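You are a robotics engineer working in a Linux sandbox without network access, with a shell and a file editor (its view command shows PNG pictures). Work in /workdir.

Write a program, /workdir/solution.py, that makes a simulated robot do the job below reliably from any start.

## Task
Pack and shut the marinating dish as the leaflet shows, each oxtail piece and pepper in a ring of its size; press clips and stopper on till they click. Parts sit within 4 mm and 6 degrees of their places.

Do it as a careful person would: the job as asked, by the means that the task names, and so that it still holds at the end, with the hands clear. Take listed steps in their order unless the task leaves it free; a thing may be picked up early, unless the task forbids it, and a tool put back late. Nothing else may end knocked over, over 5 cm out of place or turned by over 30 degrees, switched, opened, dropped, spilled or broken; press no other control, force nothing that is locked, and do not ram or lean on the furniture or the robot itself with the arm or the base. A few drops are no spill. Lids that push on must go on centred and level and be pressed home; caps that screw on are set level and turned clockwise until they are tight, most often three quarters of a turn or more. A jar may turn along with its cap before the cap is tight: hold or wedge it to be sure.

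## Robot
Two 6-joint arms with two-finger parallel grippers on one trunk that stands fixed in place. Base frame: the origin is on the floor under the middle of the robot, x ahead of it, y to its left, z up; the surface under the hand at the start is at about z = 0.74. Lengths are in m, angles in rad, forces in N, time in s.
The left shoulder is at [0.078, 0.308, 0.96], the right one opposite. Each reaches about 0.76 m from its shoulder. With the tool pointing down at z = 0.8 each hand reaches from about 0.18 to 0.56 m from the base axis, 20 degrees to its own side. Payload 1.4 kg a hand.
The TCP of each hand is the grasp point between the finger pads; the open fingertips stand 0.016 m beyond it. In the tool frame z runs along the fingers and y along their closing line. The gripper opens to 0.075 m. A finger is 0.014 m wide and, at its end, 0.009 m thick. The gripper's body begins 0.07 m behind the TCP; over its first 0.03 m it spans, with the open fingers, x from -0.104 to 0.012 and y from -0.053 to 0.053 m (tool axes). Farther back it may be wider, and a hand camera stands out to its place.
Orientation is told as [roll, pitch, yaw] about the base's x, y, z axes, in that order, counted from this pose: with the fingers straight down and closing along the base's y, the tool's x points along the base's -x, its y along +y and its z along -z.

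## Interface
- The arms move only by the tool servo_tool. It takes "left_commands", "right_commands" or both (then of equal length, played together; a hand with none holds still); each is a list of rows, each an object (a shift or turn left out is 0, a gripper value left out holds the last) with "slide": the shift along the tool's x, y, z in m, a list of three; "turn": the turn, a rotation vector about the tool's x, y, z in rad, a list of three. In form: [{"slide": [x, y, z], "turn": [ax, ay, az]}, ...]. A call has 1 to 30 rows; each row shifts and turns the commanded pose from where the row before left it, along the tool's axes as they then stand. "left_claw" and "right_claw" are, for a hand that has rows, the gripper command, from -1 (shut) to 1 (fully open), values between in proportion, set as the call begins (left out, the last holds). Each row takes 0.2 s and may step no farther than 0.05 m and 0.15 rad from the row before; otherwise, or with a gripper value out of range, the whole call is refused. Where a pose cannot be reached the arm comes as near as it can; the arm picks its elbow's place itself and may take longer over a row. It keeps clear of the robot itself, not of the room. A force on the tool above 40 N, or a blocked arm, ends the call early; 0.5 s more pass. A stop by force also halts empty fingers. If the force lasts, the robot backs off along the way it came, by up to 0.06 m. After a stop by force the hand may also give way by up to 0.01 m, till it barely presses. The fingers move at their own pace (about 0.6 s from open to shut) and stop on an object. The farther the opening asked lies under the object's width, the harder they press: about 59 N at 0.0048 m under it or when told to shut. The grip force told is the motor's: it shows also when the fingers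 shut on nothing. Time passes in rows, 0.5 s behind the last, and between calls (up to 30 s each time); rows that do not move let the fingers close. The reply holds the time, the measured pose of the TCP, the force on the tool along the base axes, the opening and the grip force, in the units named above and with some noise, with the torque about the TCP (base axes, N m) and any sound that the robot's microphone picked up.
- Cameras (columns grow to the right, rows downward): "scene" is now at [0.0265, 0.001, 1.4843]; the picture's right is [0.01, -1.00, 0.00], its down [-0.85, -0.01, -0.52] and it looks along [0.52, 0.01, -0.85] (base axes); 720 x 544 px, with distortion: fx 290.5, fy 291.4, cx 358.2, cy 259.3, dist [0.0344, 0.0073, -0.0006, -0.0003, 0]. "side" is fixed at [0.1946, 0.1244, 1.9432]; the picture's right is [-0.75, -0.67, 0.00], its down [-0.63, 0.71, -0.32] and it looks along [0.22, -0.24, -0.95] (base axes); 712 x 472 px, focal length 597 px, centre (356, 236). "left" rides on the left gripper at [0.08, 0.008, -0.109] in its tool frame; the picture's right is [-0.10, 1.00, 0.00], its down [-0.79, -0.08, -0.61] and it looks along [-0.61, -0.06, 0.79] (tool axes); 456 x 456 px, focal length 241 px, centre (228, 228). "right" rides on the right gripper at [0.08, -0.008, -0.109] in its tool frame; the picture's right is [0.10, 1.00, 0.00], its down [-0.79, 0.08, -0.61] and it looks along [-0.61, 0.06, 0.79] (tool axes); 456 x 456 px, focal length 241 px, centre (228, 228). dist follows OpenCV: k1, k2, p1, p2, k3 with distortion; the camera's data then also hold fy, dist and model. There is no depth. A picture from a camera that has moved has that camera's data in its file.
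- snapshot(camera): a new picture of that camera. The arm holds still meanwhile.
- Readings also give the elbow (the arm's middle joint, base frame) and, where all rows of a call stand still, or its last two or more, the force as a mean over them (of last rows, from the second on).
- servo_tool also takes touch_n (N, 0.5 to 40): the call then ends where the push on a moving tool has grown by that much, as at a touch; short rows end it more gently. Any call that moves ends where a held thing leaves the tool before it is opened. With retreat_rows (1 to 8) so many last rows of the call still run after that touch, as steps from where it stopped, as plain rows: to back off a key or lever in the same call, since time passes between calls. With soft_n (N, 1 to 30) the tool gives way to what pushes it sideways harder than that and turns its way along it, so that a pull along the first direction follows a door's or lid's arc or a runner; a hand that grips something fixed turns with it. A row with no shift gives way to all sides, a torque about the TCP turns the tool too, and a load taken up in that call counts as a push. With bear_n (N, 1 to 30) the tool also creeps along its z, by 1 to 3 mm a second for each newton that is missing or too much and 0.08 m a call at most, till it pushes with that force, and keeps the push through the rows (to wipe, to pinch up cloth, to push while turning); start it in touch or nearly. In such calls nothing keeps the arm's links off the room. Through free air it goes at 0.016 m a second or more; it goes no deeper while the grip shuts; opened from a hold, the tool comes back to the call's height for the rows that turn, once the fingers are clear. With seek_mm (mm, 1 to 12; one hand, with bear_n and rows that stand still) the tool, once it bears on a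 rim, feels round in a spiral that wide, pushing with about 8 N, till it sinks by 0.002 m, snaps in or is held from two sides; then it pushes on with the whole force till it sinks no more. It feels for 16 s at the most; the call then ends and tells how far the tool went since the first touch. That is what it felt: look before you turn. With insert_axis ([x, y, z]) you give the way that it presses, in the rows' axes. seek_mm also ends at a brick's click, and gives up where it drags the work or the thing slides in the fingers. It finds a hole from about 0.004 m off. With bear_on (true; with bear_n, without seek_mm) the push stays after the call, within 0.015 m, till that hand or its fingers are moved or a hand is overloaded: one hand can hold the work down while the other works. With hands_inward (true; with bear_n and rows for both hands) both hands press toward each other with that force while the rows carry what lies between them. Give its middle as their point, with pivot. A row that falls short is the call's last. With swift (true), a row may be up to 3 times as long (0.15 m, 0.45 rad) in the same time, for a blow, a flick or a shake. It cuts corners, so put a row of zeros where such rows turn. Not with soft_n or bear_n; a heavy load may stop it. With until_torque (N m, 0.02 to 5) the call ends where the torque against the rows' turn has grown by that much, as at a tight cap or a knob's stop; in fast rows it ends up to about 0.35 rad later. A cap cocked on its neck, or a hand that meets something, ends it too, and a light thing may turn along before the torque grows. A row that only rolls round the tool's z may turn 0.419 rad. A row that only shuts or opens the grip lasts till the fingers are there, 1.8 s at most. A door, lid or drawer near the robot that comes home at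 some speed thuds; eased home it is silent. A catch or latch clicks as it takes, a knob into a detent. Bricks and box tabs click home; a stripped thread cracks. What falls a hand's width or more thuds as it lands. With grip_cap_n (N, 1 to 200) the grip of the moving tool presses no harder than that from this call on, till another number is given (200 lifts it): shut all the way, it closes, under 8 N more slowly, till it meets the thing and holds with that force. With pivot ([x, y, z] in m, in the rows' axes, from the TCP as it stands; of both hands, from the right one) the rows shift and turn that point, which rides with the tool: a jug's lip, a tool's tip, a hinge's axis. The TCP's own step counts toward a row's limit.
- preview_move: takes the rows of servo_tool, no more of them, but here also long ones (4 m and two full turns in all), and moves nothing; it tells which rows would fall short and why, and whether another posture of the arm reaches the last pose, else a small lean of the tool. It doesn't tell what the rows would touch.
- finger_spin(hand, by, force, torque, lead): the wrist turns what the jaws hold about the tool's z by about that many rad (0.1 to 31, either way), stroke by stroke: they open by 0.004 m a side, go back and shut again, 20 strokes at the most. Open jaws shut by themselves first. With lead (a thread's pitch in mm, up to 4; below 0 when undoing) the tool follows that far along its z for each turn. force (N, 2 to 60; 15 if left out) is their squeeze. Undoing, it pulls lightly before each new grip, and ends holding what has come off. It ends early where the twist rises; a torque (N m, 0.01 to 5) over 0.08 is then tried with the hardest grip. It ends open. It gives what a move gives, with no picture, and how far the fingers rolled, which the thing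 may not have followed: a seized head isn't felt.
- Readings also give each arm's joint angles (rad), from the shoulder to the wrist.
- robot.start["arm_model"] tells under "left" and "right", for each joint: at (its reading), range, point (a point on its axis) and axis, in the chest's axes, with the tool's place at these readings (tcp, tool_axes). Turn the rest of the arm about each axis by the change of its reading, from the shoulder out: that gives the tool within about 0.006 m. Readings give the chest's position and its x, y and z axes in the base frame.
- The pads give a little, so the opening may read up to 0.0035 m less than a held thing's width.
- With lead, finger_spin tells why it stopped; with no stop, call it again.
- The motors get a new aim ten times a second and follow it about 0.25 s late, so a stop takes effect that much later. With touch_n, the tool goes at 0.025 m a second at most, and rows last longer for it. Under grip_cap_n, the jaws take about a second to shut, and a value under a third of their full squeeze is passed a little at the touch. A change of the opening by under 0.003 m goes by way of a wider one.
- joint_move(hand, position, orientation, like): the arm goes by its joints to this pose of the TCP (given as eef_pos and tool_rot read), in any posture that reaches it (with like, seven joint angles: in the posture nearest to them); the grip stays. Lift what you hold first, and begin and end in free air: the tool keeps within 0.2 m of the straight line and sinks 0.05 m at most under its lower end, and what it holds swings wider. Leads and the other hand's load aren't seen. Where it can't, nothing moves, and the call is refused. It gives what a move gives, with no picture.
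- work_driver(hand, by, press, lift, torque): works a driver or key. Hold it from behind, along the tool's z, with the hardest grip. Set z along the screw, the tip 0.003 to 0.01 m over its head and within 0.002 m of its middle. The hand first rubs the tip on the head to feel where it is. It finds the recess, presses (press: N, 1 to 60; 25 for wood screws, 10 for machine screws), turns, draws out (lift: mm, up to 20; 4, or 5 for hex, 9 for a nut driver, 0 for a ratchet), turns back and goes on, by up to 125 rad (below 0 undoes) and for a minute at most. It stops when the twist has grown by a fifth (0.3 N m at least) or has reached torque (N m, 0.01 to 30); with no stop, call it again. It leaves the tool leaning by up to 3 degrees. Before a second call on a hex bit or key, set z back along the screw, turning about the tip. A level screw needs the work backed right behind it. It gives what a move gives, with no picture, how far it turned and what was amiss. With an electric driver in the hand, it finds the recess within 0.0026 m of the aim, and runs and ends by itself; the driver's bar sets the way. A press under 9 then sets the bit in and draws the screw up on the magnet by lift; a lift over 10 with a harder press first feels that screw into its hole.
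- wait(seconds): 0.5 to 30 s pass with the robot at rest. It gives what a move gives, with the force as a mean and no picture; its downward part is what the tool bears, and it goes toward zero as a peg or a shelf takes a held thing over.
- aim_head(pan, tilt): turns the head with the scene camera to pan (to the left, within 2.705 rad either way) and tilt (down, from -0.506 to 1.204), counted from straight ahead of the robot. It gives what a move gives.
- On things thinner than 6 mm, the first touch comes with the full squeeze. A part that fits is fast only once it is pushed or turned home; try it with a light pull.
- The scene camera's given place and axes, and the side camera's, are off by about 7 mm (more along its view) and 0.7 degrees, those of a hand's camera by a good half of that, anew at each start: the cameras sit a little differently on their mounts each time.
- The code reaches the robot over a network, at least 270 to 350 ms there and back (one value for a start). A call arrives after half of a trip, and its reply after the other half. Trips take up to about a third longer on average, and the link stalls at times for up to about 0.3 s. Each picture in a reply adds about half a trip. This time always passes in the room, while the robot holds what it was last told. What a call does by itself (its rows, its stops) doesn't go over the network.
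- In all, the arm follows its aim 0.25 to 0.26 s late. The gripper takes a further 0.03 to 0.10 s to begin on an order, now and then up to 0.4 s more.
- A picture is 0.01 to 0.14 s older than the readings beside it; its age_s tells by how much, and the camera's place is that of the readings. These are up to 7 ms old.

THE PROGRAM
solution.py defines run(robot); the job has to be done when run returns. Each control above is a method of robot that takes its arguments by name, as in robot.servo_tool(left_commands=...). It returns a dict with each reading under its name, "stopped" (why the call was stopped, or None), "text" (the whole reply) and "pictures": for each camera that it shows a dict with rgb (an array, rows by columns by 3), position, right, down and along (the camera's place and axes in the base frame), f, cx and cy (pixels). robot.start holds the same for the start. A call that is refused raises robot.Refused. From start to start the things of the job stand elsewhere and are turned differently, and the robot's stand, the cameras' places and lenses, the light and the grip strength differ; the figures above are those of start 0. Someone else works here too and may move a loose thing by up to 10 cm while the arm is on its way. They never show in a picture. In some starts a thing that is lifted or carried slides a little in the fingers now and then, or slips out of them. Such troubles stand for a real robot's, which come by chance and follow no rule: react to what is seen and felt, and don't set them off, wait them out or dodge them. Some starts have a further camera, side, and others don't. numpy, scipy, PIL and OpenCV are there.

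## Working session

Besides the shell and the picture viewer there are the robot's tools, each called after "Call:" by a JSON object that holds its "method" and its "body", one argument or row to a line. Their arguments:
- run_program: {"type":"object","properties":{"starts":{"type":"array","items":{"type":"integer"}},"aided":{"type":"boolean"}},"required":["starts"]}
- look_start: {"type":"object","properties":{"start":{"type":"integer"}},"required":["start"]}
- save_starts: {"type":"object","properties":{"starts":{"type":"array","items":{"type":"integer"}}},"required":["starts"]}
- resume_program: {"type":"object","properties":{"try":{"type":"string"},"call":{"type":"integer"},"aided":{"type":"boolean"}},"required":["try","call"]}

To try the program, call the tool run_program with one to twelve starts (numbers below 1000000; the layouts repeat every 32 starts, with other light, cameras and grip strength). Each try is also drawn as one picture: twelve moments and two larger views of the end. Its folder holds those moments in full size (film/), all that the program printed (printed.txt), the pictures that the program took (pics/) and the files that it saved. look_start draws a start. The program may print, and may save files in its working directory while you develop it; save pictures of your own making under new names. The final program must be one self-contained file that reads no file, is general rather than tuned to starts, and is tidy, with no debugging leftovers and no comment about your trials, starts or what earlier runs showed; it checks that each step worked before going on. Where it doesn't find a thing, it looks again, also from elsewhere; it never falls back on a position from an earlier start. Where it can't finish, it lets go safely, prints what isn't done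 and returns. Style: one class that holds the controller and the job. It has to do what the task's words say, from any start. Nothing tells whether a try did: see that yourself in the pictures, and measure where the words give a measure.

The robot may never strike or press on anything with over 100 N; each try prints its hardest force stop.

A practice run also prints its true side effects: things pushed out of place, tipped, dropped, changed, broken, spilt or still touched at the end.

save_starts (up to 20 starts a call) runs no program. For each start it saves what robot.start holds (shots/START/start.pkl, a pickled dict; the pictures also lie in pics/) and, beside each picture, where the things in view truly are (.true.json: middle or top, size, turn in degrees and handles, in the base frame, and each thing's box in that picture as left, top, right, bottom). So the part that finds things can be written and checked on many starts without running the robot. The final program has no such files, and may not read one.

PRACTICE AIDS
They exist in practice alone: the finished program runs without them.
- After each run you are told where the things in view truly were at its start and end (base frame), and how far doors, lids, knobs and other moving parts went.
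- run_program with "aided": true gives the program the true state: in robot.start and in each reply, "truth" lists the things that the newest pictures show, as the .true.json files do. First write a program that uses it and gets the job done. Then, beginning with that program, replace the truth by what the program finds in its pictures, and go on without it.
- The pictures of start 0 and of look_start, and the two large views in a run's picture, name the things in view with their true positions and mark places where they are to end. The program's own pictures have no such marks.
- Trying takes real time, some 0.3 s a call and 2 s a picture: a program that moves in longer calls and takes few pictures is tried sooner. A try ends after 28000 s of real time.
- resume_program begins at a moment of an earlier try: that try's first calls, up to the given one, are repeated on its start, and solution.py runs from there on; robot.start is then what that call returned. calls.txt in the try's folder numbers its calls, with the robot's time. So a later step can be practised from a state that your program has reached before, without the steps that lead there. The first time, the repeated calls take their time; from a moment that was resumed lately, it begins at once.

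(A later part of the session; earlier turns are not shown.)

View /workdir/dev/img/m.png

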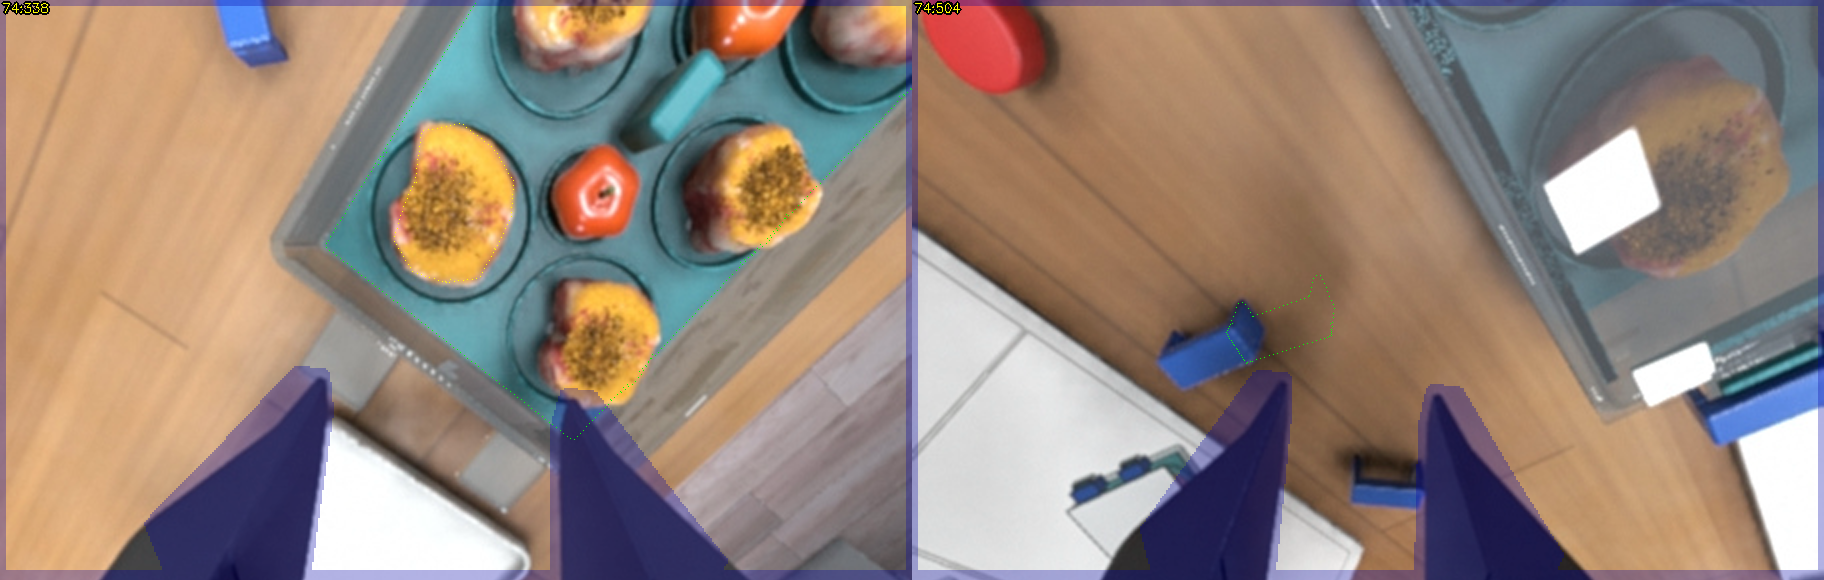

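```bash
cd /workdir/dev; ls; wc -l src/*; cp -r src src_v8; cat src/a_geom.py
```

```text
__pycache__
b1.py
b2.py
b3.py
b4.py
b5.py
b6.py
b7.py
base.py
build.py
c1.py
c2.py
cal007.pkl
carve.py
d1.py
d2.py
dishobs.pkl
dv.py
e1.py
e2.py
e3.py
e4.py
e5.py
ed.py
f1.txt
f2.txt
f3.py
f4.py
f5.py
f6.py
f7.py
f_a.txt
f_b.txt
feas.py
feas2.py
feas3.py
foodobs.pkl
fr.py
g1.py
g2.py
g3.py
g4.py
g5.py
g6.py
geo.pkl
geo.py
geo2.pkl
geo2.py
img
k1.py
k2.py
k3.py
k4.py
kin0.py
lag.py
lagdata.pkl
meet.pkl
mont.py
nofood.py
ox1.py
ox2.py
ox3.py
ox4.py
ox_large.pkl
ox_small.pkl
oxfit.pkl
p1.py
p10.py
p11.py
p12.py
p2.py
p3.py
p4.py
p5.py
p6.py
p7.py
p8.py
p8.txt
p9.py
pat.py
pbase.py
pdev.py
r1.py
rackcams.pkl
replay.py
scenes.pkl
show.py
sights.pkl
sm.sh
sol.py
src
src_v1
src_v2
src_v3
src_v4
src_v5
src_v6
src_v7
sv.py
t1.py
t10.py
t11.py
t12.py
t13.py
t14.py
t15.py
t16.py
t17.py
t18.py
t19.py
t2.py
t20.py
t21.py
t22.py
t23.py
t24.py
t25.py
t26.py
t27.py
t28.py
t29.py
t3.py
t30.py
t4.py
t5.py
t6.py
t7.py
t8.py
t9.py
tab.py
top.py
tr.py
vis.py
wrap.py
x1.py
   171 src/a_geom.py
   421 src/b_vision.py
   463 src/c_robot.py
   224 src/d_survey.py
   629 src/e_job.py
    72 src/feas0.py
  1980 total
"""Pack the marinating dish with rack, peppers and oxtail, then shut it with lid, clips and stopper."""
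import copy
import math
from dataclasses import dataclass, field, replace

import cv2
import numpy as np
from scipy.optimize import least_squares, linear_sum_assignment
from scipy.spatial.transform import Rotation

MM = 0.001
DEG = math.pi / 180
TABLE = 0.74
SIDE = {"right": 1, "left": -1}
OTHER = {"right": "left", "left": "right"}


# ---------------------------------------------------------------- poses (4 x 4 matrices)

def shift(x=0.0, y=0.0, z=0.0):
    pose = np.eye(4)
    pose[:3, 3] = x, y, z
    return pose


def turn(axis, angle):
    """Turn about axis 0, 1 or 2; an array of angles gives an array of poses."""
    angle = np.asarray(angle, float)
    pose = np.tile(np.eye(4), angle.shape + (1, 1))
    i, j = (axis + 1) % 3, (axis + 2) % 3
    pose[..., i, i] = pose[..., j, j] = np.cos(angle)
    pose[..., j, i] = np.sin(angle)
    pose[..., i, j] = -np.sin(angle)
    return pose


def upright(x, y, z, yaw=0.0):
    return shift(x, y, z) @ turn(2, yaw)


def step(twist):
    """The pose that a shift (first three numbers) and a rotation vector (last three) lead to."""
    pose = shift(*twist[:3])
    pose[:3, :3] = cv2.Rodrigues(np.array(twist[3:6], float))[0]
    return pose


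def between(a, b):
    """The step from pose a to pose b, in the axes of a."""
    pose = np.linalg.solve(a, b)
    return np.r_[pose[:3, 3], Rotation.from_matrix(pose[:3, :3]).as_rotvec()]


def apply(pose, points):
    return np.asarray(points) @ pose[:3, :3].T + pose[:3, 3]


def spread_over(poses, points):
    return points @ poses[:, :3, :3].transpose(0, 2, 1) + poses[:, None, :3, 3]


def heading(pose):
    return math.atan2(pose[1, 0] - pose[0, 1], pose[0, 0] + pose[1, 1])


def lean(pose):
    return math.acos(min(1.0, max(-1.0, pose[2, 2])))


def apart(a, b):
    return math.hypot(a[0, 3] - b[0, 3], a[1, 3] - b[1, 3])


def wrap(angle, period=2 * math.pi):
    return (angle + period / 2) % period - period / 2


DOWN = np.diag([-1.0, 1.0, -1.0, 1.0])


# ---------------------------------------------------------------- the arms

SHOULDER = {"right": np.array([0.06, -0.3, 0.96]), "left": np.array([0.06, 0.3, 0.96])}
UPPER_ARM, FOREARM, CRANK, WRIST = 0.264, math.hypot(0.06, 0.245), math.atan2(0.06, 0.245), 0.074
FLANGE = np.array([0.044, 0.0, 0.1663])
LOWEST = np.array([-2.4, -1.536, CRANK, -1.536, -1.536, -2.059])
HIGHEST = np.array([2.4, 2.059, 3.054, 1.536, 1.536, 2.059])
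STIFFNESS = np.array([80.0, 80.0, 80.0, 10.0, 10.0, 10.0])      # N m a radian
MOUNT = {hand: upright(0.0801, -side * 0.0079, -0.1093, (90 - side * 5.6) * DEG) @ turn(0, -37.74 * DEG)
         for hand, side in SIDE.items()}                        # the camera in the tool's frame, as it is told


def forward(hand, q):
    return (upright(*SHOULDER[hand], q[0]) @ shift(0.02) @ turn(1, q[1]) @ shift(z=UPPER_ARM) @ turn(1, q[2])
            @ shift(-0.06, 0, 0.245) @ turn(1, q[3]) @ shift(z=WRIST) @ turn(0, q[4]) @ turn(2, q[5]) @ shift(*FLANGE))


def inverse(hand, pose):
    """Joint angles for one tool pose or an array of them; a pose too far away gives a straight elbow."""
    axes = pose[..., :3, :3]
    wrist = pose[..., :3, 3] - axes @ FLANGE - SHOULDER[hand]
    swing = np.arctan2(wrist[..., 1], wrist[..., 0])
    m = turn(2, -swing)[..., :3, :3] @ axes
    pitch = np.arctan2(m[..., 0, 2], m[..., 2, 2]) % (2 * math.pi)
    out = np.hypot(wrist[..., 0], wrist[..., 1]) - 0.02 - WRIST * np.sin(pitch)
    up = wrist[..., 2] - WRIST * np.cos(pitch)
    bend = np.arccos(np.clip((out ** 2 + up ** 2 - UPPER_ARM ** 2 - FOREARM ** 2) / (2 * UPPER_ARM * FOREARM), -1, 1))
    raised = np.arctan2(out, up) - np.arctan2(FOREARM * np.sin(bend), UPPER_ARM + FOREARM * np.cos(bend))
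    return np.stack([swing, raised, bend + CRANK, pitch - raised - bend - CRANK,
                     np.arcsin(np.clip(-m[..., 1, 2], -1, 1)), np.arctan2(m[..., 1, 0], m[..., 1, 1])], -1)


def give(hand, q):
    """By how much the joints' aims must lead for each newton that the tool is to push along x, y and z."""
    slopes = np.array([(forward(hand, q + 1e-5 * axis) - forward(hand, q))[:3, 3] / 1e-5 for axis in np.eye(6)])
    return slopes / STIFFNESS[:, None]


def gripper_outline():
    """Points on the edges of the shut gripper, and for each the way in which it moves as the jaws open."""
    def line(a, b, spacing):
        return np.linspace(a, b, int(np.linalg.norm(np.subtract(a, b)) / spacing) + 2)

    steps = [(16, -7, 7, 9.5, 4.5), (4.5, -34, 7, 10, 4.5), (-13, -54, 8, 18, 5), (-32.5, -104, 12, 20, 8)]
    finger = np.vstack([np.vstack([line((fin, y, z), (back, y, z), spacing) for y in (0, thick)]
                                  + [[(x, thick / 2, z) for x in (fin, back)]]
                                  + [[(x, y, z - 9) for x in (fin, back) for y in (0, thick)]])
                        for z, fin, back, thick, spacing in steps])
    body = [line((x, -53, z), (x, 53, z), 18) for x in (-104, 12) for z in (-62, -100)]
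    body += [line((-104, y, -62), (12, y, -62), 18) for y in (-53, 53)]
    body += [line((12, y, -102), (66, y, -102), 14) for y in (-14, 14)]
    body += [line((x, -22, z), (x, 22, z), 15) for x, z in ((62, -104), (82, -92), (100, -108), (98, -132))]
    body = np.vstack(body)
    points = np.vstack([finger, finger * (1, -1, 1), body]) * MM
    return points, np.outer(np.repeat([0.5, -0.5, 0.0], [len(finger), len(finger), len(body)]), (0, 1, 0))


GRIPPER, GRIPPER_OPENS = gripper_outline()
FINGER = np.array([(x, y, z) for z, fin, back, thick in ((16, -7, 7, 9), (-24, -37, 9, 14), (-54, -104, 12, 17))
                   for x in (fin, back) for y in (0, thick)]) * MM     # as the camera sees it, level by level
WIDEST = 0.075
PINCH = 0.010       # how far beyond the TCP the pads hold a part


@dataclass
class Block:
    """An obstacle: a box about the origin of its pose, with rounded upright edges."""
    pose: np.ndarray
    half: np.ndarray
    corner: float = 0.0

    def distance(self, points):
        over = np.abs((points - self.pose[:3, 3]) @ self.pose[:3, :3]) - self.half
        x, y, z = over[..., 0] + self.corner, over[..., 1] + self.corner, over[..., 2]
        flat = np.hypot(np.maximum(x, 0), np.maximum(y, 0)) + np.minimum(np.maximum(x, y), 0) - self.corner
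        return np.hypot(np.maximum(flat, 0), np.maximum(z, 0)) + np.minimum(np.maximum(flat, z), 0)


def clearance(points, blocks, enough):
    """For each row of points, the least distance to the table and to the blocks, as far as it is under enough."""
    cloud = points.reshape(-1, 3)
    x, y, z = np.ascontiguousarray(cloud.T)
    least = np.minimum(z - TABLE, enough)
    low, high = np.array([x.min(), y.min(), z.min()]), np.array([x.max(), y.max(), z.max()])
    for block in blocks:
        middle, reach = block.pose[:3, 3], np.abs(block.pose[:3, :3]) @ block.half + enough
        if (low < middle + reach).all() and (high > middle - reach).all():
            near = np.flatnonzero(z < middle[2] + reach[2])
            near = near[(np.abs(x[near] - middle[0]) < reach[0]) & (np.abs(y[near] - middle[1]) < reach[1])]
            least[near] = np.minimum(least[near], block.distance(cloud[near]))
    return least.reshape(points.shape[:-1]).min(-1)
```

```bash
cd /workdir/dev; cat src/e_job.py | sed -n 1,330p
```

```text
    # ------------------------------------------------------------ planning a carry

    def rise(self, pose):
        """How far a thing must be lifted from this pose before it can be moved sideways."""
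        return max(HOVER, TABLE + RIM * MM + 0.02 - pose[2, 3]) if self.in_dish(pose) else HOVER

    def options(self, thing, pose, makeshifts=False):
        """For each hand and grip, the cost of each turn (rows) and tilt (columns) of the hand at that pose."""
        tables = {}
        for hand in SIDE:
            for grip in (grip for grip in thing.kind.grips if makeshifts or not grip.plain):
                poses = pose @ grip.tool(YAWS[:, None], TILTS[None])
                cost = self.strain(hand, poses) + self.strain(hand, shift(z=self.rise(pose)) @ poses, 0.6)
                cost = (cost + grip.cost) / 2 + (TILTS / (25 * DEG)) ** 2 + 2.5 * self.shunning(hand, poses)
                cost[~np.isin(ANY, grip.turns if grip.plain else ANY)] = np.inf
                reached = np.isfinite(cost)
                if reached.any():
                    room = self.room(hand, poses[reached], (grip.width + grip.spare) * MM, [thing], enough=0.02) - MM
                    cost[reached] += np.where(room < 0, np.inf, 4 * np.exp(-np.abs(room) / 0.004))
                    tables[hand, grip] = cost
        return tables

    def seatings(self, thing, seat):
        """The options at a seat: the flatter the camera looks past a small thing, the less it sees of the seat."""
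        slant = 0 if thing.kind in FLAT else 2 * (np.maximum(34 * DEG + TILTS, 0) / (52 * DEG)) ** 6
        return {key: cost + slant for key, cost in self.options(thing, seat.pose()).items()}

    def carries(self, thing, site, taking, leaving, turns=(0,)):
        """The cheapest carry for each turn of the thing at its source (rows) and on the site (columns)."""
        best = np.full((len(turns), 24), Carry(np.inf))
        for hand, grip in (key for key in taking if (key[0], key[1].plain or key[1]) in leaving):
            facing = np.array(grip.turns)
            source = taking[hand, grip][(facing + np.array(turns)[:, None]) % 24]
            goal = leaving[hand, grip.plain or grip][(facing + np.arange(24)[:, None]) % 24]
            cost = (source[:, None] + goal[None]).reshape(len(turns), 24, -1)
            for row, col in np.argwhere(np.isfinite(cost.min(-1))):
                i, j = divmod(cost[row, col].argmin(), len(TILTS))
                if cost[row, col].min() < best[row, col].cost:
                    best[row, col] = Carry(cost[row, col].min(), thing, site, hand, grip, YAWS[facing[i]], TILTS[j], YAWS[col])
        return best

    def direct(self, thing, seat, taking):
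        """The cheapest single carry to this seat; a thing that is nearly on it keeps its heading."""
        turns = list(thing.kind.turns)
        if self.nearly_on(thing, seat):
            turns = [min(turns, key=lambda k: abs(wrap(heading(seat.pose()) + YAWS[k] - heading(thing.pose))))]
        carries = self.carries(thing, seat, taking, self.seatings(thing, seat))
        return min(carries[0, turns], key=lambda carry: carry.cost)

    @staticmethod
    def nearly_on(thing, seat):
        return seat.final and apart(thing.pose, seat.pose()) < 0.015

    def resting_places(self, view, thing, takers, leavers):
        """Free places between the hands, each with the turns in which the thing fits there."""
        rim = thing.hull() * (1, 1, 0)
        rim = rim * (1 + 0.012 / np.linalg.norm(rim, axis=1, keepdims=True))
        cells = np.rint((rim @ SPINS[:, :3, :3].transpose(0, 2, 1))[..., 1::-1] / CELL).astype(int)
        places = []
        for colour, height in (("wood", TABLE), ("white", TABLE + 0.004)):
            free = view.chart(colour, height)
            if colour == "wood":
                own = view.on_level(view.pixels(apply(thing.pose, thing.hull() * 1.1)), height)[:, :2] - CHART[0, 0, :2]
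                cv2.fillConvexPoly(free, cv2.convexHull(np.rint(own / CELL).astype(np.int32)), 1)
            else:
                free &= np.any([Block(tray.pose, np.array([0.108, 0.065, 1])).distance(CHART) < 0 for tray in self.all(TRAY)], 0)
            room = cv2.distanceTransform(cv2.medianBlur(free, 3), cv2.DIST_L2, 3) * CELL
            for row, col in np.argwhere(room[::8, ::8] > np.abs(rim[:, 1]).max() * 0.9) * 8:
                covered = np.clip(cells + (row, col), 0, np.array(room.shape) - 1)
                fits = (room[covered[..., 0], covered[..., 1]] > 0).all(1)
                if fits.any():
                    places.append((Site(None, shift(*CHART[row, col, :2], height)), fits, 2 * math.exp(-room[row, col] / 0.03)))
        if thing.kind is RACK:
            crosswise = np.abs(np.sin(YAWS)) > 0.85
            places += [(Site(self.one(DISH), shift(x, 0, RIM * MM)), crosswise, 0.5) for x in (-0.03, 0.0, 0.03)]

        def effort(place):
            reach = {hand: np.linalg.norm(place[0].pose()[:2, 3] - SHOULDER[hand][:2]) for hand in SIDE}
            return place[2] + sum(min(((reach[hand] - 0.36) / 0.17) ** 2 for hand in hands) for hands in (takers, leavers))

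        chosen = []
        for place in sorted(places, key=effort):
            if len(chosen) < 12 and all(place[0].host or apart(place[0].pose(), c[0].pose()) > 0.03 for c in chosen):
                chosen.append(place)
        return chosen

    def relay(self, view, thing, seat):
        """The first of two carries that bring the thing to its seat, with the cost of both."""
        taking, leaving = self.options(thing, thing.pose, True), self.seatings(thing, seat)
        takers, leavers = ({hand for (hand, _), cost in tables.items() if np.isfinite(cost).any()} for tables in (taking, leaving))
        best = Carry(np.inf)
        for site, fits, _ in self.resting_places(view, thing, takers, leavers) if takers and leavers else []:
            there = self.options(thing, site.pose())
            second = self.carries(thing, seat, there, leaving, ANY)
            for k, first in enumerate(self.carries(thing, site, taking, there)[0]):
                cost = first.cost + min(carry.cost for carry in second[k, list(thing.kind.turns)])
                if fits[k] and cost < best.cost:
                    best = replace(first, cost=cost)
        return best

    def slide_for(self, thing, seats):
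        """The short slide of the dish, by the rack's tab or the lid's knob, that best frees a thing caught beside it."""
        dish, best = self.one(DISH), Carry(np.inf)
        handle = next((top for top in self.all(LID) + self.all(RACK) if top.seat), None)
        if handle is None or self.in_dish(thing.pose) or min(block.distance(thing.pose[:3, 3]) for block in dish.blocks()) > 0.12:
            return best
        start, taking = dish.pose, self.options(handle, handle.pose)
        rim = np.vstack([np.linspace(box(*bulk[:6]), np.roll(box(*bulk[:6]), 2, 0), 12).reshape(-1, 3) for bulk in DISH.bulk])
        rim = rim * (1, 1, 0) + (0, 0, 0.012)
        others = self.leaflets + [block for other in self.things if not other.seat and other is not dish for block in other.blocks()]
        for x, y, yaw in SLIDES:
            end = start @ np.linalg.inv(self.slid) @ upright(x, y, 0, yaw)
            way = np.array([start @ step(between(start, end) * share) for share in (0, 0.33, 0.67, 1)])
            room = clearance(spread_over(way, rim), others, 0.012)
            if room[1:].min() < min(0.008, room[0]) or end[0, 3] < start[0, 3] - 0.005 or apart(start, end) < 0.012:
                continue
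            self.update(dish, end)
            drag = self.carries(handle, handle.seat, taking, self.options(handle, handle.pose))[0, 0]
            freed = min(cost.min() for cost in [np.array([np.inf]), *self.options(thing, thing.pose, True).values()])
            placing = sum(min(cost.min() for cost in [np.array([40.0]), *self.options(thing, seat.pose()).values()]) for seat in seats)
            cost = drag.cost / 2 + freed + placing / len(seats) / 2 + abs(yaw) / (8 * DEG) + apart(start, end) / 0.04
            if cost < best.cost:
                spin = math.pi * round(wrap(heading(handle.pose) - heading(end)) / math.pi)
                best = replace(drag, cost=cost, spin=spin, slide=end)
            self.update(dish, start)
        return best

    def plan(self, things, seats):
        """The next carry: of a fair match of things to seats the hardest first, and by way of a resting place if need be."""
        direct = np.empty((len(things), len(seats)), object)
        for i, thing in enumerate(things):
            taking = self.options(thing, thing.pose)
            for j, seat in enumerate(seats):
                direct[i, j] = self.direct(thing, seat, taking)
                if self.nearly_on(thing, seat) and np.isfinite(direct[i, j].cost):
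                    return direct[i, j]
        costs = np.array([[min(carry.cost, 30.0) for carry in row] for row in direct])
        pairs = sorted(zip(*linear_sum_assignment(costs)), key=lambda pair: (costs[pair] > EASY, -costs[pair]))
        view = self.survey() if costs[pairs[0]] > EASY else None
        for i, j in pairs:
            best = direct[i, j]
            if best.cost > EASY:
                relay = self.relay(view, things[i], seats[j])
                best = relay if relay.cost + 0.5 < best.cost else best
            if np.isfinite(best.cost):
                return best
        best = min((self.slide_for(thing, seats) for thing in things), key=lambda carry: carry.cost)
        if not np.isfinite(best.cost):
            raise Setback("no hand can bring the " + things[0].kind.name + " to its place")
        return best

    # ------------------------------------------------------------ taking and putting

    def above(self, hand, pose, gap, least, without=()):
        """The lowest pose straight over this one that is in reach and well clear of everything."""
        poses = np.array([shift(z=least + extra) @ pose for extra in (0, 0.012, 0.024, 0.036)])
        poses = poses[:max(1, np.isfinite(self.strain(hand, poses, 0.5)).sum())]
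        return poses[np.minimum(self.room(hand, poses, gap, without), 0.018).argmax()]

    def opening(self, carry, goal):
        """The opening that leaves most room on both sides of the fingers, and the room outside them."""
        width = carry.grip.width + carry.grip.spare
        gaps = np.minimum((width + np.array([8, 4, 0])) * MM, WIDEST)
        room = np.array([self.room(carry.hand, goal[None], gap, [carry.thing])[0] for gap in gaps])
        best = np.minimum(room, (gaps - (width - 8) * MM) / 2).argmax()
        return gaps[best], room[best]

    def grasp(self, carry):
        """Close the fingers on the thing; False if a close look shows it so changed that a new plan is needed."""
        hand, thing = carry.hand, carry.thing
        if thing.kind in FLAT and carry.site.host and not self.in_dish(thing.pose):
            self.host_in_view(hand, carry.site.host, near=carry.site.pose() @ turn(2, carry.spin) @ carry.grasp())
        kind, before = thing.kind, thing.pose
        gap, _ = self.opening(carry, before @ carry.grasp())
        self.travel(hand, self.above(hand, before @ carry.grasp(), gap, self.rise(before), [thing]), gap)
        pose = self.look_closely(view := self.look(hand), thing)
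        if pose is None:
            self.call("wait", seconds=1.5)
            pose = self.look_closely(view := self.look(hand), thing, 0.036)
        if pose is None:
            raise Setback("the " + kind.name + " is not where it was seen", thing)
        if kind is RACK and self.in_dish(before) and not thing.seat:
            self.update(self.one(DISH), thing.pose @ np.linalg.solve(before, self.one(DISH).pose))
        for other in self.things:
            if other is not thing and not other.seat and not thing.seat and not self.in_dish(pose):
                if min(block.distance(pose[:3, 3]) for block in other.blocks()) < 0.07:
                    self.look_closely(view, other, 0.018)
        turned = wrap(heading(pose) - heading(before))
        if kind is SMALL or kind is LARGE and (carry.grip.turns == ANY or abs(wrap(turned, math.pi)) < 15 * DEG):
            carry.facing, carry.spin, turned = carry.facing - turned, carry.spin + turned, 0.0
        goal = shift(z=pose[2, 3] - thing.pose[2, 3]) @ thing.pose @ carry.grasp()
        gap, room = self.opening(carry, goal)
        if (thing.kind is not kind or apart(pose, before) > 0.014 or abs(turned) > 12 * DEG
                or not np.isfinite(self.strain(hand, goal, 0.4)) or room < 0):
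            return False
        self.close_on(carry, goal, gap, np.linalg.inv(carry.grasp(shut=True)))
        if kind in OXTAIL:
            self.check_hold(hand, self.look(hand), resting=True)
        return True

    def sidestep(self, hand, goal, without):
        """The goal, shifted a little to the side on which the hand has most room."""
        poses = np.array([shift(math.cos(yaw) * 0.0018, math.sin(yaw) * 0.0018) @ goal for yaw in YAWS])
        return poses[self.room(hand, poses, self.gap(hand), without).argmax()]

    def close_on(self, carry, goal, gap, in_hand):
        """Sink to the goal, where the thing has the given pose in the tool's frame, and shut the fingers."""
        hand, thing, arm = carry.hand, carry.thing, self.arms[carry.hand]
        self.lower(hand, goal, (0.036,), gap=gap)
        aim, free, height = goal, self.lag(hand), self.lower(hand, goal, (0.013, 0))
        for _ in range(3):
            if height > 0.003 and (arm.aim - self.reading(hand))[2, 3] > -0.006:        # held up by friction alone
                height = self.lower(hand, aim, (0,))
            elif height > 0.005:
                self.lower(hand, aim, (height + 0.009,), end_lag=free)
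                aim = self.sidestep(hand, aim, [thing])
                height = self.lower(hand, aim, (height + 0.004, 0))
        if height > 0.006:
            raise Setback("the hand does not get down to the " + thing.kind.name)
        self.drive(hand, [], 3, gap=0, grip_cap_n=thing.kind.force)
        if not 0.6 * carry.grip.width < self.gap(hand) / MM < carry.grip.width + 6:
            raise Setback("the fingers have not got the " + thing.kind.name)
        arm.holds, arm.held_gap = thing, self.gap(hand)
        x, _, z = between(self.tool(hand), goal)[:3]
        arm.in_hand = arm.as_taken = shift(x, 0, z) @ in_hand

    def held(self, hand):
        return self.tool(hand) @ self.arms[hand].in_hand

    def lift(self, hand, height):
        if not self.straight(hand, shift(z=height) @ self.tool(hand)):
            raise Setback("the " + hand + " hand does not come up")

    def check_hold(self, hand, view, resting=False):
        """See how the held thing lies in the fingers now; False if the picture does not tell."""
        arm = self.arms[hand]
        thing, kind = arm.holds, arm.holds.kind
        if self.gap(hand) < arm.held_gap - 0.008:
            raise Setback("the " + kind.name + " has slipped out")
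        guess = view.tool @ arm.in_hand
        along = np.kron(np.eye(2), guess[:3, :3].T @ view.tool[:3, :3])
        tips = 0.05 if kind in FLAT else 0.005
        across, twist = (0.0025, 0.15) if kind in OXTAIL else (0.0012, 0.025 if kind in FLAT else 0.006)
        spread = along @ np.diag([0.004, across, 0.002, tips / 3, tips, 0])
        spread = spread @ spread.T + np.diag([0, 0, 0, 1e-8, 1e-8, twist ** 2])
        looks, view = self.guise(thing), self.unobstructed(view, thing)
        start = search(looks, view, guess, 0.008, np.arange(-2, 3) * twist, 0.002)
        sight = fit(looks, view, guess, spread, (6, 5, 3, 2, 2), start)
        if sight.support < 0.4:
            return False
        if kind not in FLAT:        # the picture tells the bearing; the distance follows from the way the thing was taken
            middle, expected = (apply(pose, (0, 0, kind.patch[1] * MM)) for pose in (sight.pose, view.tool @ arm.as_taken))
            ray = (middle - view.camera[:3, 3]) / np.linalg.norm(middle - view.camera[:3, 3])
            slide = np.linalg.norm(np.cross(ray, expected - middle))
            weight = ray / np.square((0.0025, 0.0025, 0.0012) if resting else (0.0012, 0.0012, 0.001 + slide))
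            sight.pose = shift(*ray * (weight @ (expected - middle)) / (weight @ ray)) @ sight.pose
        arm.in_hand = np.linalg.solve(view.tool, sight.pose)
        arm.as_taken = arm.in_hand if resting else arm.as_taken
        return True

    def take_aim(self, carry, span=0.024, floor=None):
        """The tool's pose that has the held thing on its site, by sight; floor is the tool's z where it was felt to rest."""
        hand, host, arm = carry.hand, carry.site.host, self.arms[carry.hand]
        view = self.look(hand)
        seen, site = self.check_hold(hand, view), carry.site.pose()
        if host and carry.thing.kind is not RACK:       # the rack hides the dish, which was looked at before
            pose = self.locate(view, host, span)
            if pose is not None and apart(pose @ carry.site.offset, site) < span + 0.002:
                self.update(host, pose)
                site = shift(*(pose @ carry.site.offset - carry.site.pose())[:3, 3]) @ carry.site.pose()
            elif span > 0.01:           # from close by, a poor picture only leaves the last estimate as it is
                raise Setback("the " + host.kind.name + " is not where it was seen")
        if floor is not None and seen and carry.thing.kind in FOOD:
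            held = view.tool @ arm.in_hand
            ray = apply(held, (0, 0, carry.thing.kind.patch[1] * MM)) - view.camera[:3, 3]
            sunk = (site - held + view.tool)[2, 3] - floor
            arm.in_hand = arm.as_taken = np.linalg.solve(view.tool, shift(*ray * sunk / ray[2]) @ held)
        if carry.thing.kind.turns == ANY:
            return shift(*(site - view.tool @ arm.in_hand)[:3, 3]) @ view.tool
        return site @ turn(2, carry.spin) @ np.linalg.inv(arm.in_hand)

    def release(self, hand):
        """Open the fingers and rise; return the pose in which the tool let go."""
        arm, tool = self.arms[hand], self.tool(hand)
        thing, arm.holds = arm.holds, None
        self.drive(hand, [], 3, gap=arm.held_gap + 0.011)
        self.straight(hand, shift(z=self.rise(tool @ arm.in_hand)) @ tool, end_lag=0)
        return tool

    def bring(self, carry):
        """Lift the thing and carry it to over its site; return the tool's pose that has it on the site."""
        hand, site, arm = carry.hand, carry.site.pose(), self.arms[carry.hand]
        self.lift(hand, self.rise(carry.thing.pose) + 0.005)
        goal = site @ turn(2, carry.spin) @ np.linalg.inv(arm.in_hand)
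        if carry.thing.kind.turns == ANY:
            goal = site @ turn(2, carry.spin) @ carry.grasp(shut=True)
            goal = shift(*(site - goal @ arm.in_hand)[:3, 3]) @ goal
        self.travel(hand, shift(z=self.rise(site) + 0.004) @ goal)
        return self.take_aim(carry)

    def drag(self, carry):
        """Slide the dish by the held thing, with no more force than it takes, then ease off."""
        hand, dish = carry.hand, self.one(DISH)
        start, lag, force = self.tool(hand), self.lag(hand), 5
        goal = carry.slide @ np.linalg.inv(dish.pose) @ start
        while apart(before := self.tool(hand), goal) > 0.005 and force < 28:
            way = (goal - before)[:3, 3] * (1, 1, 0)
            q = self.joints(hand, shift(*-way) @ goal)
            aim = q + lag + give(hand, q) @ way * force / np.linalg.norm(way)
            self.lead(hand, [aim])
            force += 2 if apart(self.tool(hand), goal) > apart(before, goal) - 0.002 else 0
        self.glide(hand, [self.tool(hand)], end_lag=lag)
        moved = self.tool(hand) @ np.linalg.inv(start) @ dish.pose
        self.slid = self.slid @ np.linalg.solve(dish.pose, upright(*moved[:2, 3], dish.pose[2, 3], heading(moved)))
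        self.update(dish, moved)
        if not any(clip.seat for clip in self.all(CLIP)):
            carry.thing.seat = None

    def settle(self, carry):
        """Set a thing down in the middle of its seat; only while it rests does a picture tell well how far off it is."""
        hand = carry.hand
        goal, start, caught = self.take_aim(carry, 0.006), 0.011, 0
        while (height := self.touch_down(hand, goal, start)) > 0.0055:      # on the ring's wall, or the hand on the dish's rim
            goal, start, caught = self.take_aim(carry, 0.004), height + 0.002, caught + 1
            if caught > 3:
                raise Setback("the " + carry.thing.kind.name + " does not go down")
            for _ in range(min(caught, 2) if height > 0.0095 else 0):
                goal = self.sidestep(hand, goal, [carry.thing])
        floor = goal[2, 3] + height
        for leeway in (0.0013, 0.0017, 0.0022):     # an early stop may be friction, so it counts by half
```

```bash
cd /workdir/dev; cat src/e_job.py | sed -n 330,629p
```

```text
        for leeway in (0.0013, 0.0017, 0.0022):     # an early stop may be friction, so it counts by half
            miss = (self.take_aim(carry, 0.004, floor - max(height, 0) / 2) - self.tool(hand))[:2, 3]
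            if np.linalg.norm(miss) < leeway + 0.0007 * caught:
                return
            miss *= min(1, 0.004 / np.linalg.norm(miss))
            self.home_in(hand, shift(*miss, floor + CLEAR - self.tool(hand)[2, 3]) @ self.tool(hand), self.lag(hand))

    def insert(self, carry, goal):
        """Lead the rack or the lid past the dish's rim; where it catches, the torque tells on which side."""
        hand, depth, lid = carry.hand, carry.site.depth, carry.thing.kind is LID
        through = -0.004 if lid else depth - 0.016
        for sway in (0, 0, 3, 5):
            self.lower(hand, goal, (depth + 0.024, depth + 0.012))
            lag, free = self.lag(hand), self.state[hand + "_torque"]
            height = self.lower(hand, goal, (through,))
            x, y, _ = np.subtract(self.state[hand + "_torque"], free)
            if height > through + 0.008 and sway:
                self.push(hand, goal, lag, 3, sway)
                height = self.lower(hand, goal, (through,))
            if height < through + 0.008:
                break
            goal = shift(*np.array([y, -x]) * (0.0015 if lid else 0.0025) / (math.hypot(x, y) + 0.01)) @ goal
        if lid:
            self.push(hand, goal, lag, 3, 2)
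            self.push(hand, goal, lag, 12)
        elif height > through + 0.008 or self.lower(hand, goal, (0.024,)) > 0.033 or self.touch_down(hand, goal) > 0.013:
            raise Setback("the rack does not go in")

    def clicked(self):
        return self.heard.rfind("snap") > self.heard.rfind("pop")

    def click(self, carry, goal):
        """Lead a clip or the stopper in by sight, and press till it clicks."""
        hand, depth, self.heard = carry.hand, carry.site.depth, ""

        def aim(nudge):
            return shift(*carry.site.pose()[:3, :2] @ nudge) @ self.take_aim(carry, 0.004)

        for nudge in NUDGES:
            self.lower(hand, goal, (depth + 0.015, depth + 0.006))
            goal = aim(nudge)
            if apart(goal, self.tool(hand)) > 0.0015:
                self.lower(hand, goal, (depth + 0.003,))
            free = self.lag(hand)
            leaning = free + give(hand, self.joints(hand, goal)) @ (0, 0, -2.5)
            if self.lower(hand, goal, (depth - 0.008,)) < depth - 0.003 and not self.clicked():
                goal = aim(nudge)
                self.lower(hand, goal, (-0.003,))
                for force, sway in ((2, 0), (1, 2), (1, 3.5), (10, 0)):
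                    if not self.clicked():
                        self.push(hand, goal, leaning, force, sway)
            if self.clicked() or carry.thing.kind is STOPPER and self.height(hand, goal) < 0.004:
                carry.thing.seat = carry.site
                return self.glide(hand, [self.tool(hand)], end_lag=leaning)
            self.straight(hand, shift(z=depth + 0.022) @ goal, 0.01, end_lag=free)
        raise Setback("the " + carry.thing.kind.name + " does not go in")

    def press(self, hand, thing, tool):
        """Press a clip or the stopper home with the shut fingertips, the hand turned as in the given pose."""
        top = thing.pose[:3, 3] + (0, 0, thing.hull()[:, 2].max())
        goal = shift(*top - apply(tool, (np.clip(-40 * tool[2, 0], -7, 7) * MM, 0, 16 * MM))) @ tool
        self.heard = ""
        self.travel(hand, shift(z=0.03) @ goal)
        self.drive(hand, [], 4, gap=0, grip_cap_n=30)
        self.lower(hand, goal, (0.016, 0.007))
        free = self.lag(hand)
        self.lower(hand, goal, (-0.003,))
        for force, sway in ((6, 0), (14, 0), (8, 2), (22, 0)):
            if not self.clicked():
                self.push(hand, goal, free, force, sway)
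        self.straight(hand, shift(z=HOVER) @ goal, end_lag=0)

    def put(self, carry):
        hand, site, kind = carry.hand, carry.site, carry.thing.kind
        if carry.slide is not None:
            self.drag(carry)
        elif kind in FOOD + (RACK,) and self.nearly_on(carry.thing, site):
            self.lift(hand, 0.018)
            self.settle(carry)
        elif not site.final:
            self.touch_down(hand, self.bring(carry))
        elif kind in FOOD:
            self.lower(hand, self.bring(carry), (site.depth + 0.005, 0.017))
            self.settle(carry)
        else:
            (self.insert if kind in FLAT else self.click)(carry, self.bring(carry))
        self.stand(carry.thing, site.pose() @ turn(2, heading(self.held(hand)) - heading(site.pose())))
        return self.release(hand)

    def correct(self, carry, tool):
        """Take the thing with the tool in this pose, and move it by as much as it is off its seat."""
        hand, thing, site = carry.hand, carry.thing, carry.site.pose()
        seat = site @ turn(2, self.spin_on(site, thing))
        gap, _ = self.opening(carry, tool)
        self.travel(hand, self.above(hand, tool, gap, self.rise(thing.pose), [thing]), gap)
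        self.close_on(carry, tool, gap, np.linalg.solve(tool, thing.pose))
        if thing.kind is RACK:
            self.lift(hand, 0.018)
        self.touch_down(hand, seat @ np.linalg.inv(self.arms[hand].in_hand), 0.004)
        self.stand(thing, seat)
        return self.release(hand)

    # ------------------------------------------------------------ checking

    def host_in_view(self, hand, host, view=None, near=None, points=None):
        """A picture of the host and its pose in it; if the given picture will not do, others are taken."""
        views = []
        while len(views) < 3:
            if view is None:
                whole = apply(self.one(DISH).pose, box(0, 0, 140, 82, 45, 45))
                view = self.go_and_look(hand, whole if points is None or views else points, views, near=near)
            pose = self.locate(view, host)
            if pose is not None:
                self.update(host, pose)
                return view, pose
            views, view = views + [view], None
        raise Setback("the " + host.kind.name + " is not where it was seen")

    @staticmethod
    def spin_on(seat, thing):
        """The turn on the seat that is nearest to the thing's heading among those that leave it well placed."""
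        turned = heading(thing.pose) - heading(seat)
        return turned if thing.kind.turns == ANY else turned - wrap(turned, math.pi)

    def measure(self, view, host_pose, thing, site):
        """How far the thing is from its site in this picture, as a step in the site's axes; None if it is not seen."""
        place, spin = host_pose @ site.offset, turn(2, self.spin_on(site.pose(), thing))
        known, thing.pose = thing.pose, place @ spin
        pose = self.locate(view, thing, 0.015, free=True)
        thing.pose = known
        if pose is None:
            return None
        miss = between(place @ spin, pose)
        self.stand(thing, site.pose() @ spin @ upright(miss[0], miss[1], 0, miss[5]))
        return miss

    @staticmethod
    def sits(kind, miss, leeway):
        highest = miss[2] + abs(miss[3]) * 0.078 + abs(miss[4]) * 0.12
        off = np.linalg.norm(miss[:2])
        if kind is LID:
            return off < 0.0032 and highest < 0.0045
        return off < leeway if kind in FOOD else off + 0.04 * abs(miss[5]) < leeway and highest < 0.009

    def confirm(self, carry, tool):
        """Look where the thing has come to rest, and set it right if need be; it is done only once it is on its seat."""
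        hand, thing, site, kind = carry.hand, carry.thing, carry.site, carry.thing.kind
        if kind in CLICKING and site.final and not self.clicked():
            thing.seat = None
            self.press(hand, thing, tool)
            thing.seat = site if self.clicked() else None
        if kind in CLICKING or thing.seat or not site.final:
            return
        for may_correct in (True, True, True, False):
            eye = self.tool(hand) @ MOUNT[hand]
            steep = kind in FOOD and apart(eye, thing.pose) < math.tan(12 * DEG) * (eye[2, 3] - thing.pose[2, 3] - 0.03)
            points = apply(thing.pose, thing.hull()) if kind in FOOD else None
            view, host_pose = self.host_in_view(hand, site.host, self.look(hand) if steep else None, points=points)
            miss = self.measure(view, host_pose, thing, site)
            if miss is None:
                raise Setback("the " + kind.name + " is not where it was put", thing)
            leeway = min((2.0 if kind is RACK else 2.3) + 0.35 * thing.tries, 3.4) * MM
            thing.seat, thing.tries = site if self.sits(kind, miss, leeway) else None, thing.tries + 1
            if thing.seat or kind is LID or not may_correct or np.linalg.norm(miss[:2]) > 0.008:
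                return
            tool = self.correct(carry, tool)

    def on_lid(self):
        return [thing for thing in self.all(*CLICKING) if thing.seat]

    def press_again(self):
        """After a pop, press the parts on the lid in turn till the missing click comes, or else see which one is off."""
        for thing in self.on_lid():
            carry = self.direct(thing, thing.seat, self.options(thing, thing.pose))
            if self.latched < len(self.on_lid()) and np.isfinite(carry.cost):
                self.park(OTHER[carry.hand])
                self.host_in_view(carry.hand, thing.seat.host, near=thing.pose @ carry.grasp())
                self.press(carry.hand, thing, thing.pose @ carry.grasp())
        if self.latched < len(self.on_lid()):
            self.inspect(self.on_lid())
        self.latched = len(self.on_lid())

    def inspect(self, things):
        """Look whether these things are all still on their seats; those that are not count as loose again."""
        host = things[0].seat.host
        hand = min(SIDE, key=lambda hand: (not self.arms[hand].calibrated, np.linalg.norm(host.pose[:3, 3] - SHOULDER[hand])))
        self.park(OTHER[hand])
        view, dish_pose = self.host_in_view(hand, host.seat.host) if host.kind is RACK else (None, None)
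        if view:        # the rack creeps a little as it is packed
            self.measure(view, dish_pose, host, host.seat)
        view, host_pose = self.host_in_view(hand, host, view)
        for thing in things:
            known = thing.pose
            if self.measure(view, host_pose, thing, thing.seat) is not None and apart(known, thing.pose) < 0.002:
                thing.pose = known
                continue
            miss = self.measure(*self.host_in_view(hand, host, points=apply(thing.pose, thing.hull())), thing, thing.seat)
            if miss is None or not self.sits(thing.kind, miss, min(2.6 + 0.3 * thing.tries, 3.5) * MM):
                free = np.isfinite(self.direct(thing, thing.seat, self.options(thing, thing.pose)).cost)
                thing.seat = None if free or miss is None or not self.sits(thing.kind, miss, 5 * MM) else thing.seat

    def centre_rack(self):
        """Shift the packed rack to the middle of the dish if a part of its load is too far out; False if there is no need."""
        rack = self.one(RACK)
        middle = rack.seat.pose() @ turn(2, self.spin_on(rack.seat.pose(), rack))
        worst = max(apart(rack.pose, middle), *(apart(food.pose, middle @ food.seat.offset) for food in self.all(*FOOD)))
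        if worst < (3.0 + 0.2 * self.centrings) * MM or self.centrings == 3:
            return False
        carry = self.direct(rack, rack.seat, self.options(rack, rack.pose))
        if not np.isfinite(carry.cost):
            return False
        hand, self.centrings, self.stirred = carry.hand, self.centrings + 1, True
        self.park(OTHER[hand])
        self.travel(hand, shift(z=self.rise(rack.pose)) @ rack.pose @ carry.grasp(), 0.03)
        self.host_in_view(hand, rack, self.look(hand))
        self.correct(carry, rack.pose @ carry.grasp())
        return True

    # ------------------------------------------------------------ the job

    def let_go(self):
        """Free both hands: what is still held goes back to where it came from."""
        for hand, arm in self.arms.items():
            if arm.holds and self.gap(hand) < arm.held_gap - 0.008:
                self.things.remove(arm.holds)
                arm.holds = None
            if thing := arm.holds:
                back = thing.pose @ np.linalg.inv(arm.in_hand)
                if apart(self.tool(hand), back) > 0.02 and not thing.seat:
                    self.straight(hand, shift(z=np.clip(0.87 - self.tool(hand)[2, 3], 0, 0.07)) @ self.tool(hand), end_lag=0)
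                    self.travel(hand, shift(z=self.rise(thing.pose)) @ back)
                if not thing.seat:
                    self.touch_down(hand, back)
                self.release(hand)
            elif self.tool(hand)[2, 3] < 0.85:
                self.drive(hand, [], 3, gap=self.gap(hand) + 0.008)
                self.straight(hand, shift(z=min(0.07, 0.87 - self.tool(hand)[2, 3])) @ self.tool(hand))

    def to_do(self):
        """The leaflet's steps that are not done, each with its empty seats."""
        def empty(kind, offset):
            return not any(thing.seat and apart(thing.seat.offset, offset) < 0.01 for thing in self.all(kind))

        steps = [(kind, host, [offset for offset in offsets if empty(kind, offset)], depth) for kind, host, offsets, depth in STEPS]
        return [entry for entry in steps if entry[2]]

    def advance(self):
        """Make the next move of the job; False once all is done."""
        if self.latched < len(self.on_lid()):
            self.press_again()
        if self.stirred and (packed := [food for food in self.all(*FOOD) if food.seat]):
            self.inspect(packed)
        self.stirred = False
        if not self.to_do():
            return False
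        kind, host, offsets, depth = self.to_do()[0]
        if kind is LID and not self.covered() and self.centre_rack():
            return True
        self.scan(OXTAIL if kind in OXTAIL else (kind,))
        if not self.loose(kind):
            raise Setback("a " + kind.name + " is not to be seen")
        for hand, arm in self.arms.items():
            if not arm.calibrated and (hand == "left" or kind is not RACK):
                self.calibrate(hand)
        carry = self.plan(self.loose(kind), [Site(self.one(host), offset, depth, True) for offset in offsets])
        if not self.arms[carry.hand].calibrated:
            self.calibrate(carry.hand)
            return True
        self.park(OTHER[carry.hand])
        if self.grasp(carry):
            self.stirred = kind in FOOD and carry.site.final
            self.confirm(carry, self.put(carry))
        return True

    def attempt(self, *moves):
        """The result of the last of these moves, or None if one of them meets with a setback."""
        try:
            return [move() for move in moves][-1]
        except (Setback, self.robot.Refused, ArithmeticError, ValueError, cv2.error) as setback:
            print("Setback:", *setback.args[:1])
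            self.shunned += [(hand, self.tool(hand)) for hand, arm in self.arms.items() if not arm.parked]
            self.things = [thing for thing in self.things if thing.seat or thing not in setback.args[1:]]
            return None

    def run(self):
        self.call("aim_head", pan=-0.12, tilt=1.0)
        busy, idle, most = None, 0, 0
        while busy is not False and idle < PATIENCE:
            busy = self.attempt(self.advance) if busy else self.attempt(self.let_go, self.survey, self.advance)
            seated = sum(thing.seat is not None for thing in self.things)
            idle, most = 0 if seated > most else idle + 1, max(most, seated)
        self.attempt(self.let_go)
        for hand in SIDE:
            self.attempt(lambda: self.park(hand))
        missing = ", ".join(f"{len(offsets)} x {kind.name}" for kind, _, offsets, _ in self.to_do())
        print("Not done: " + missing if missing else "The dish is packed and shut.")


def run(robot):
    DishPacker(robot).run()
```

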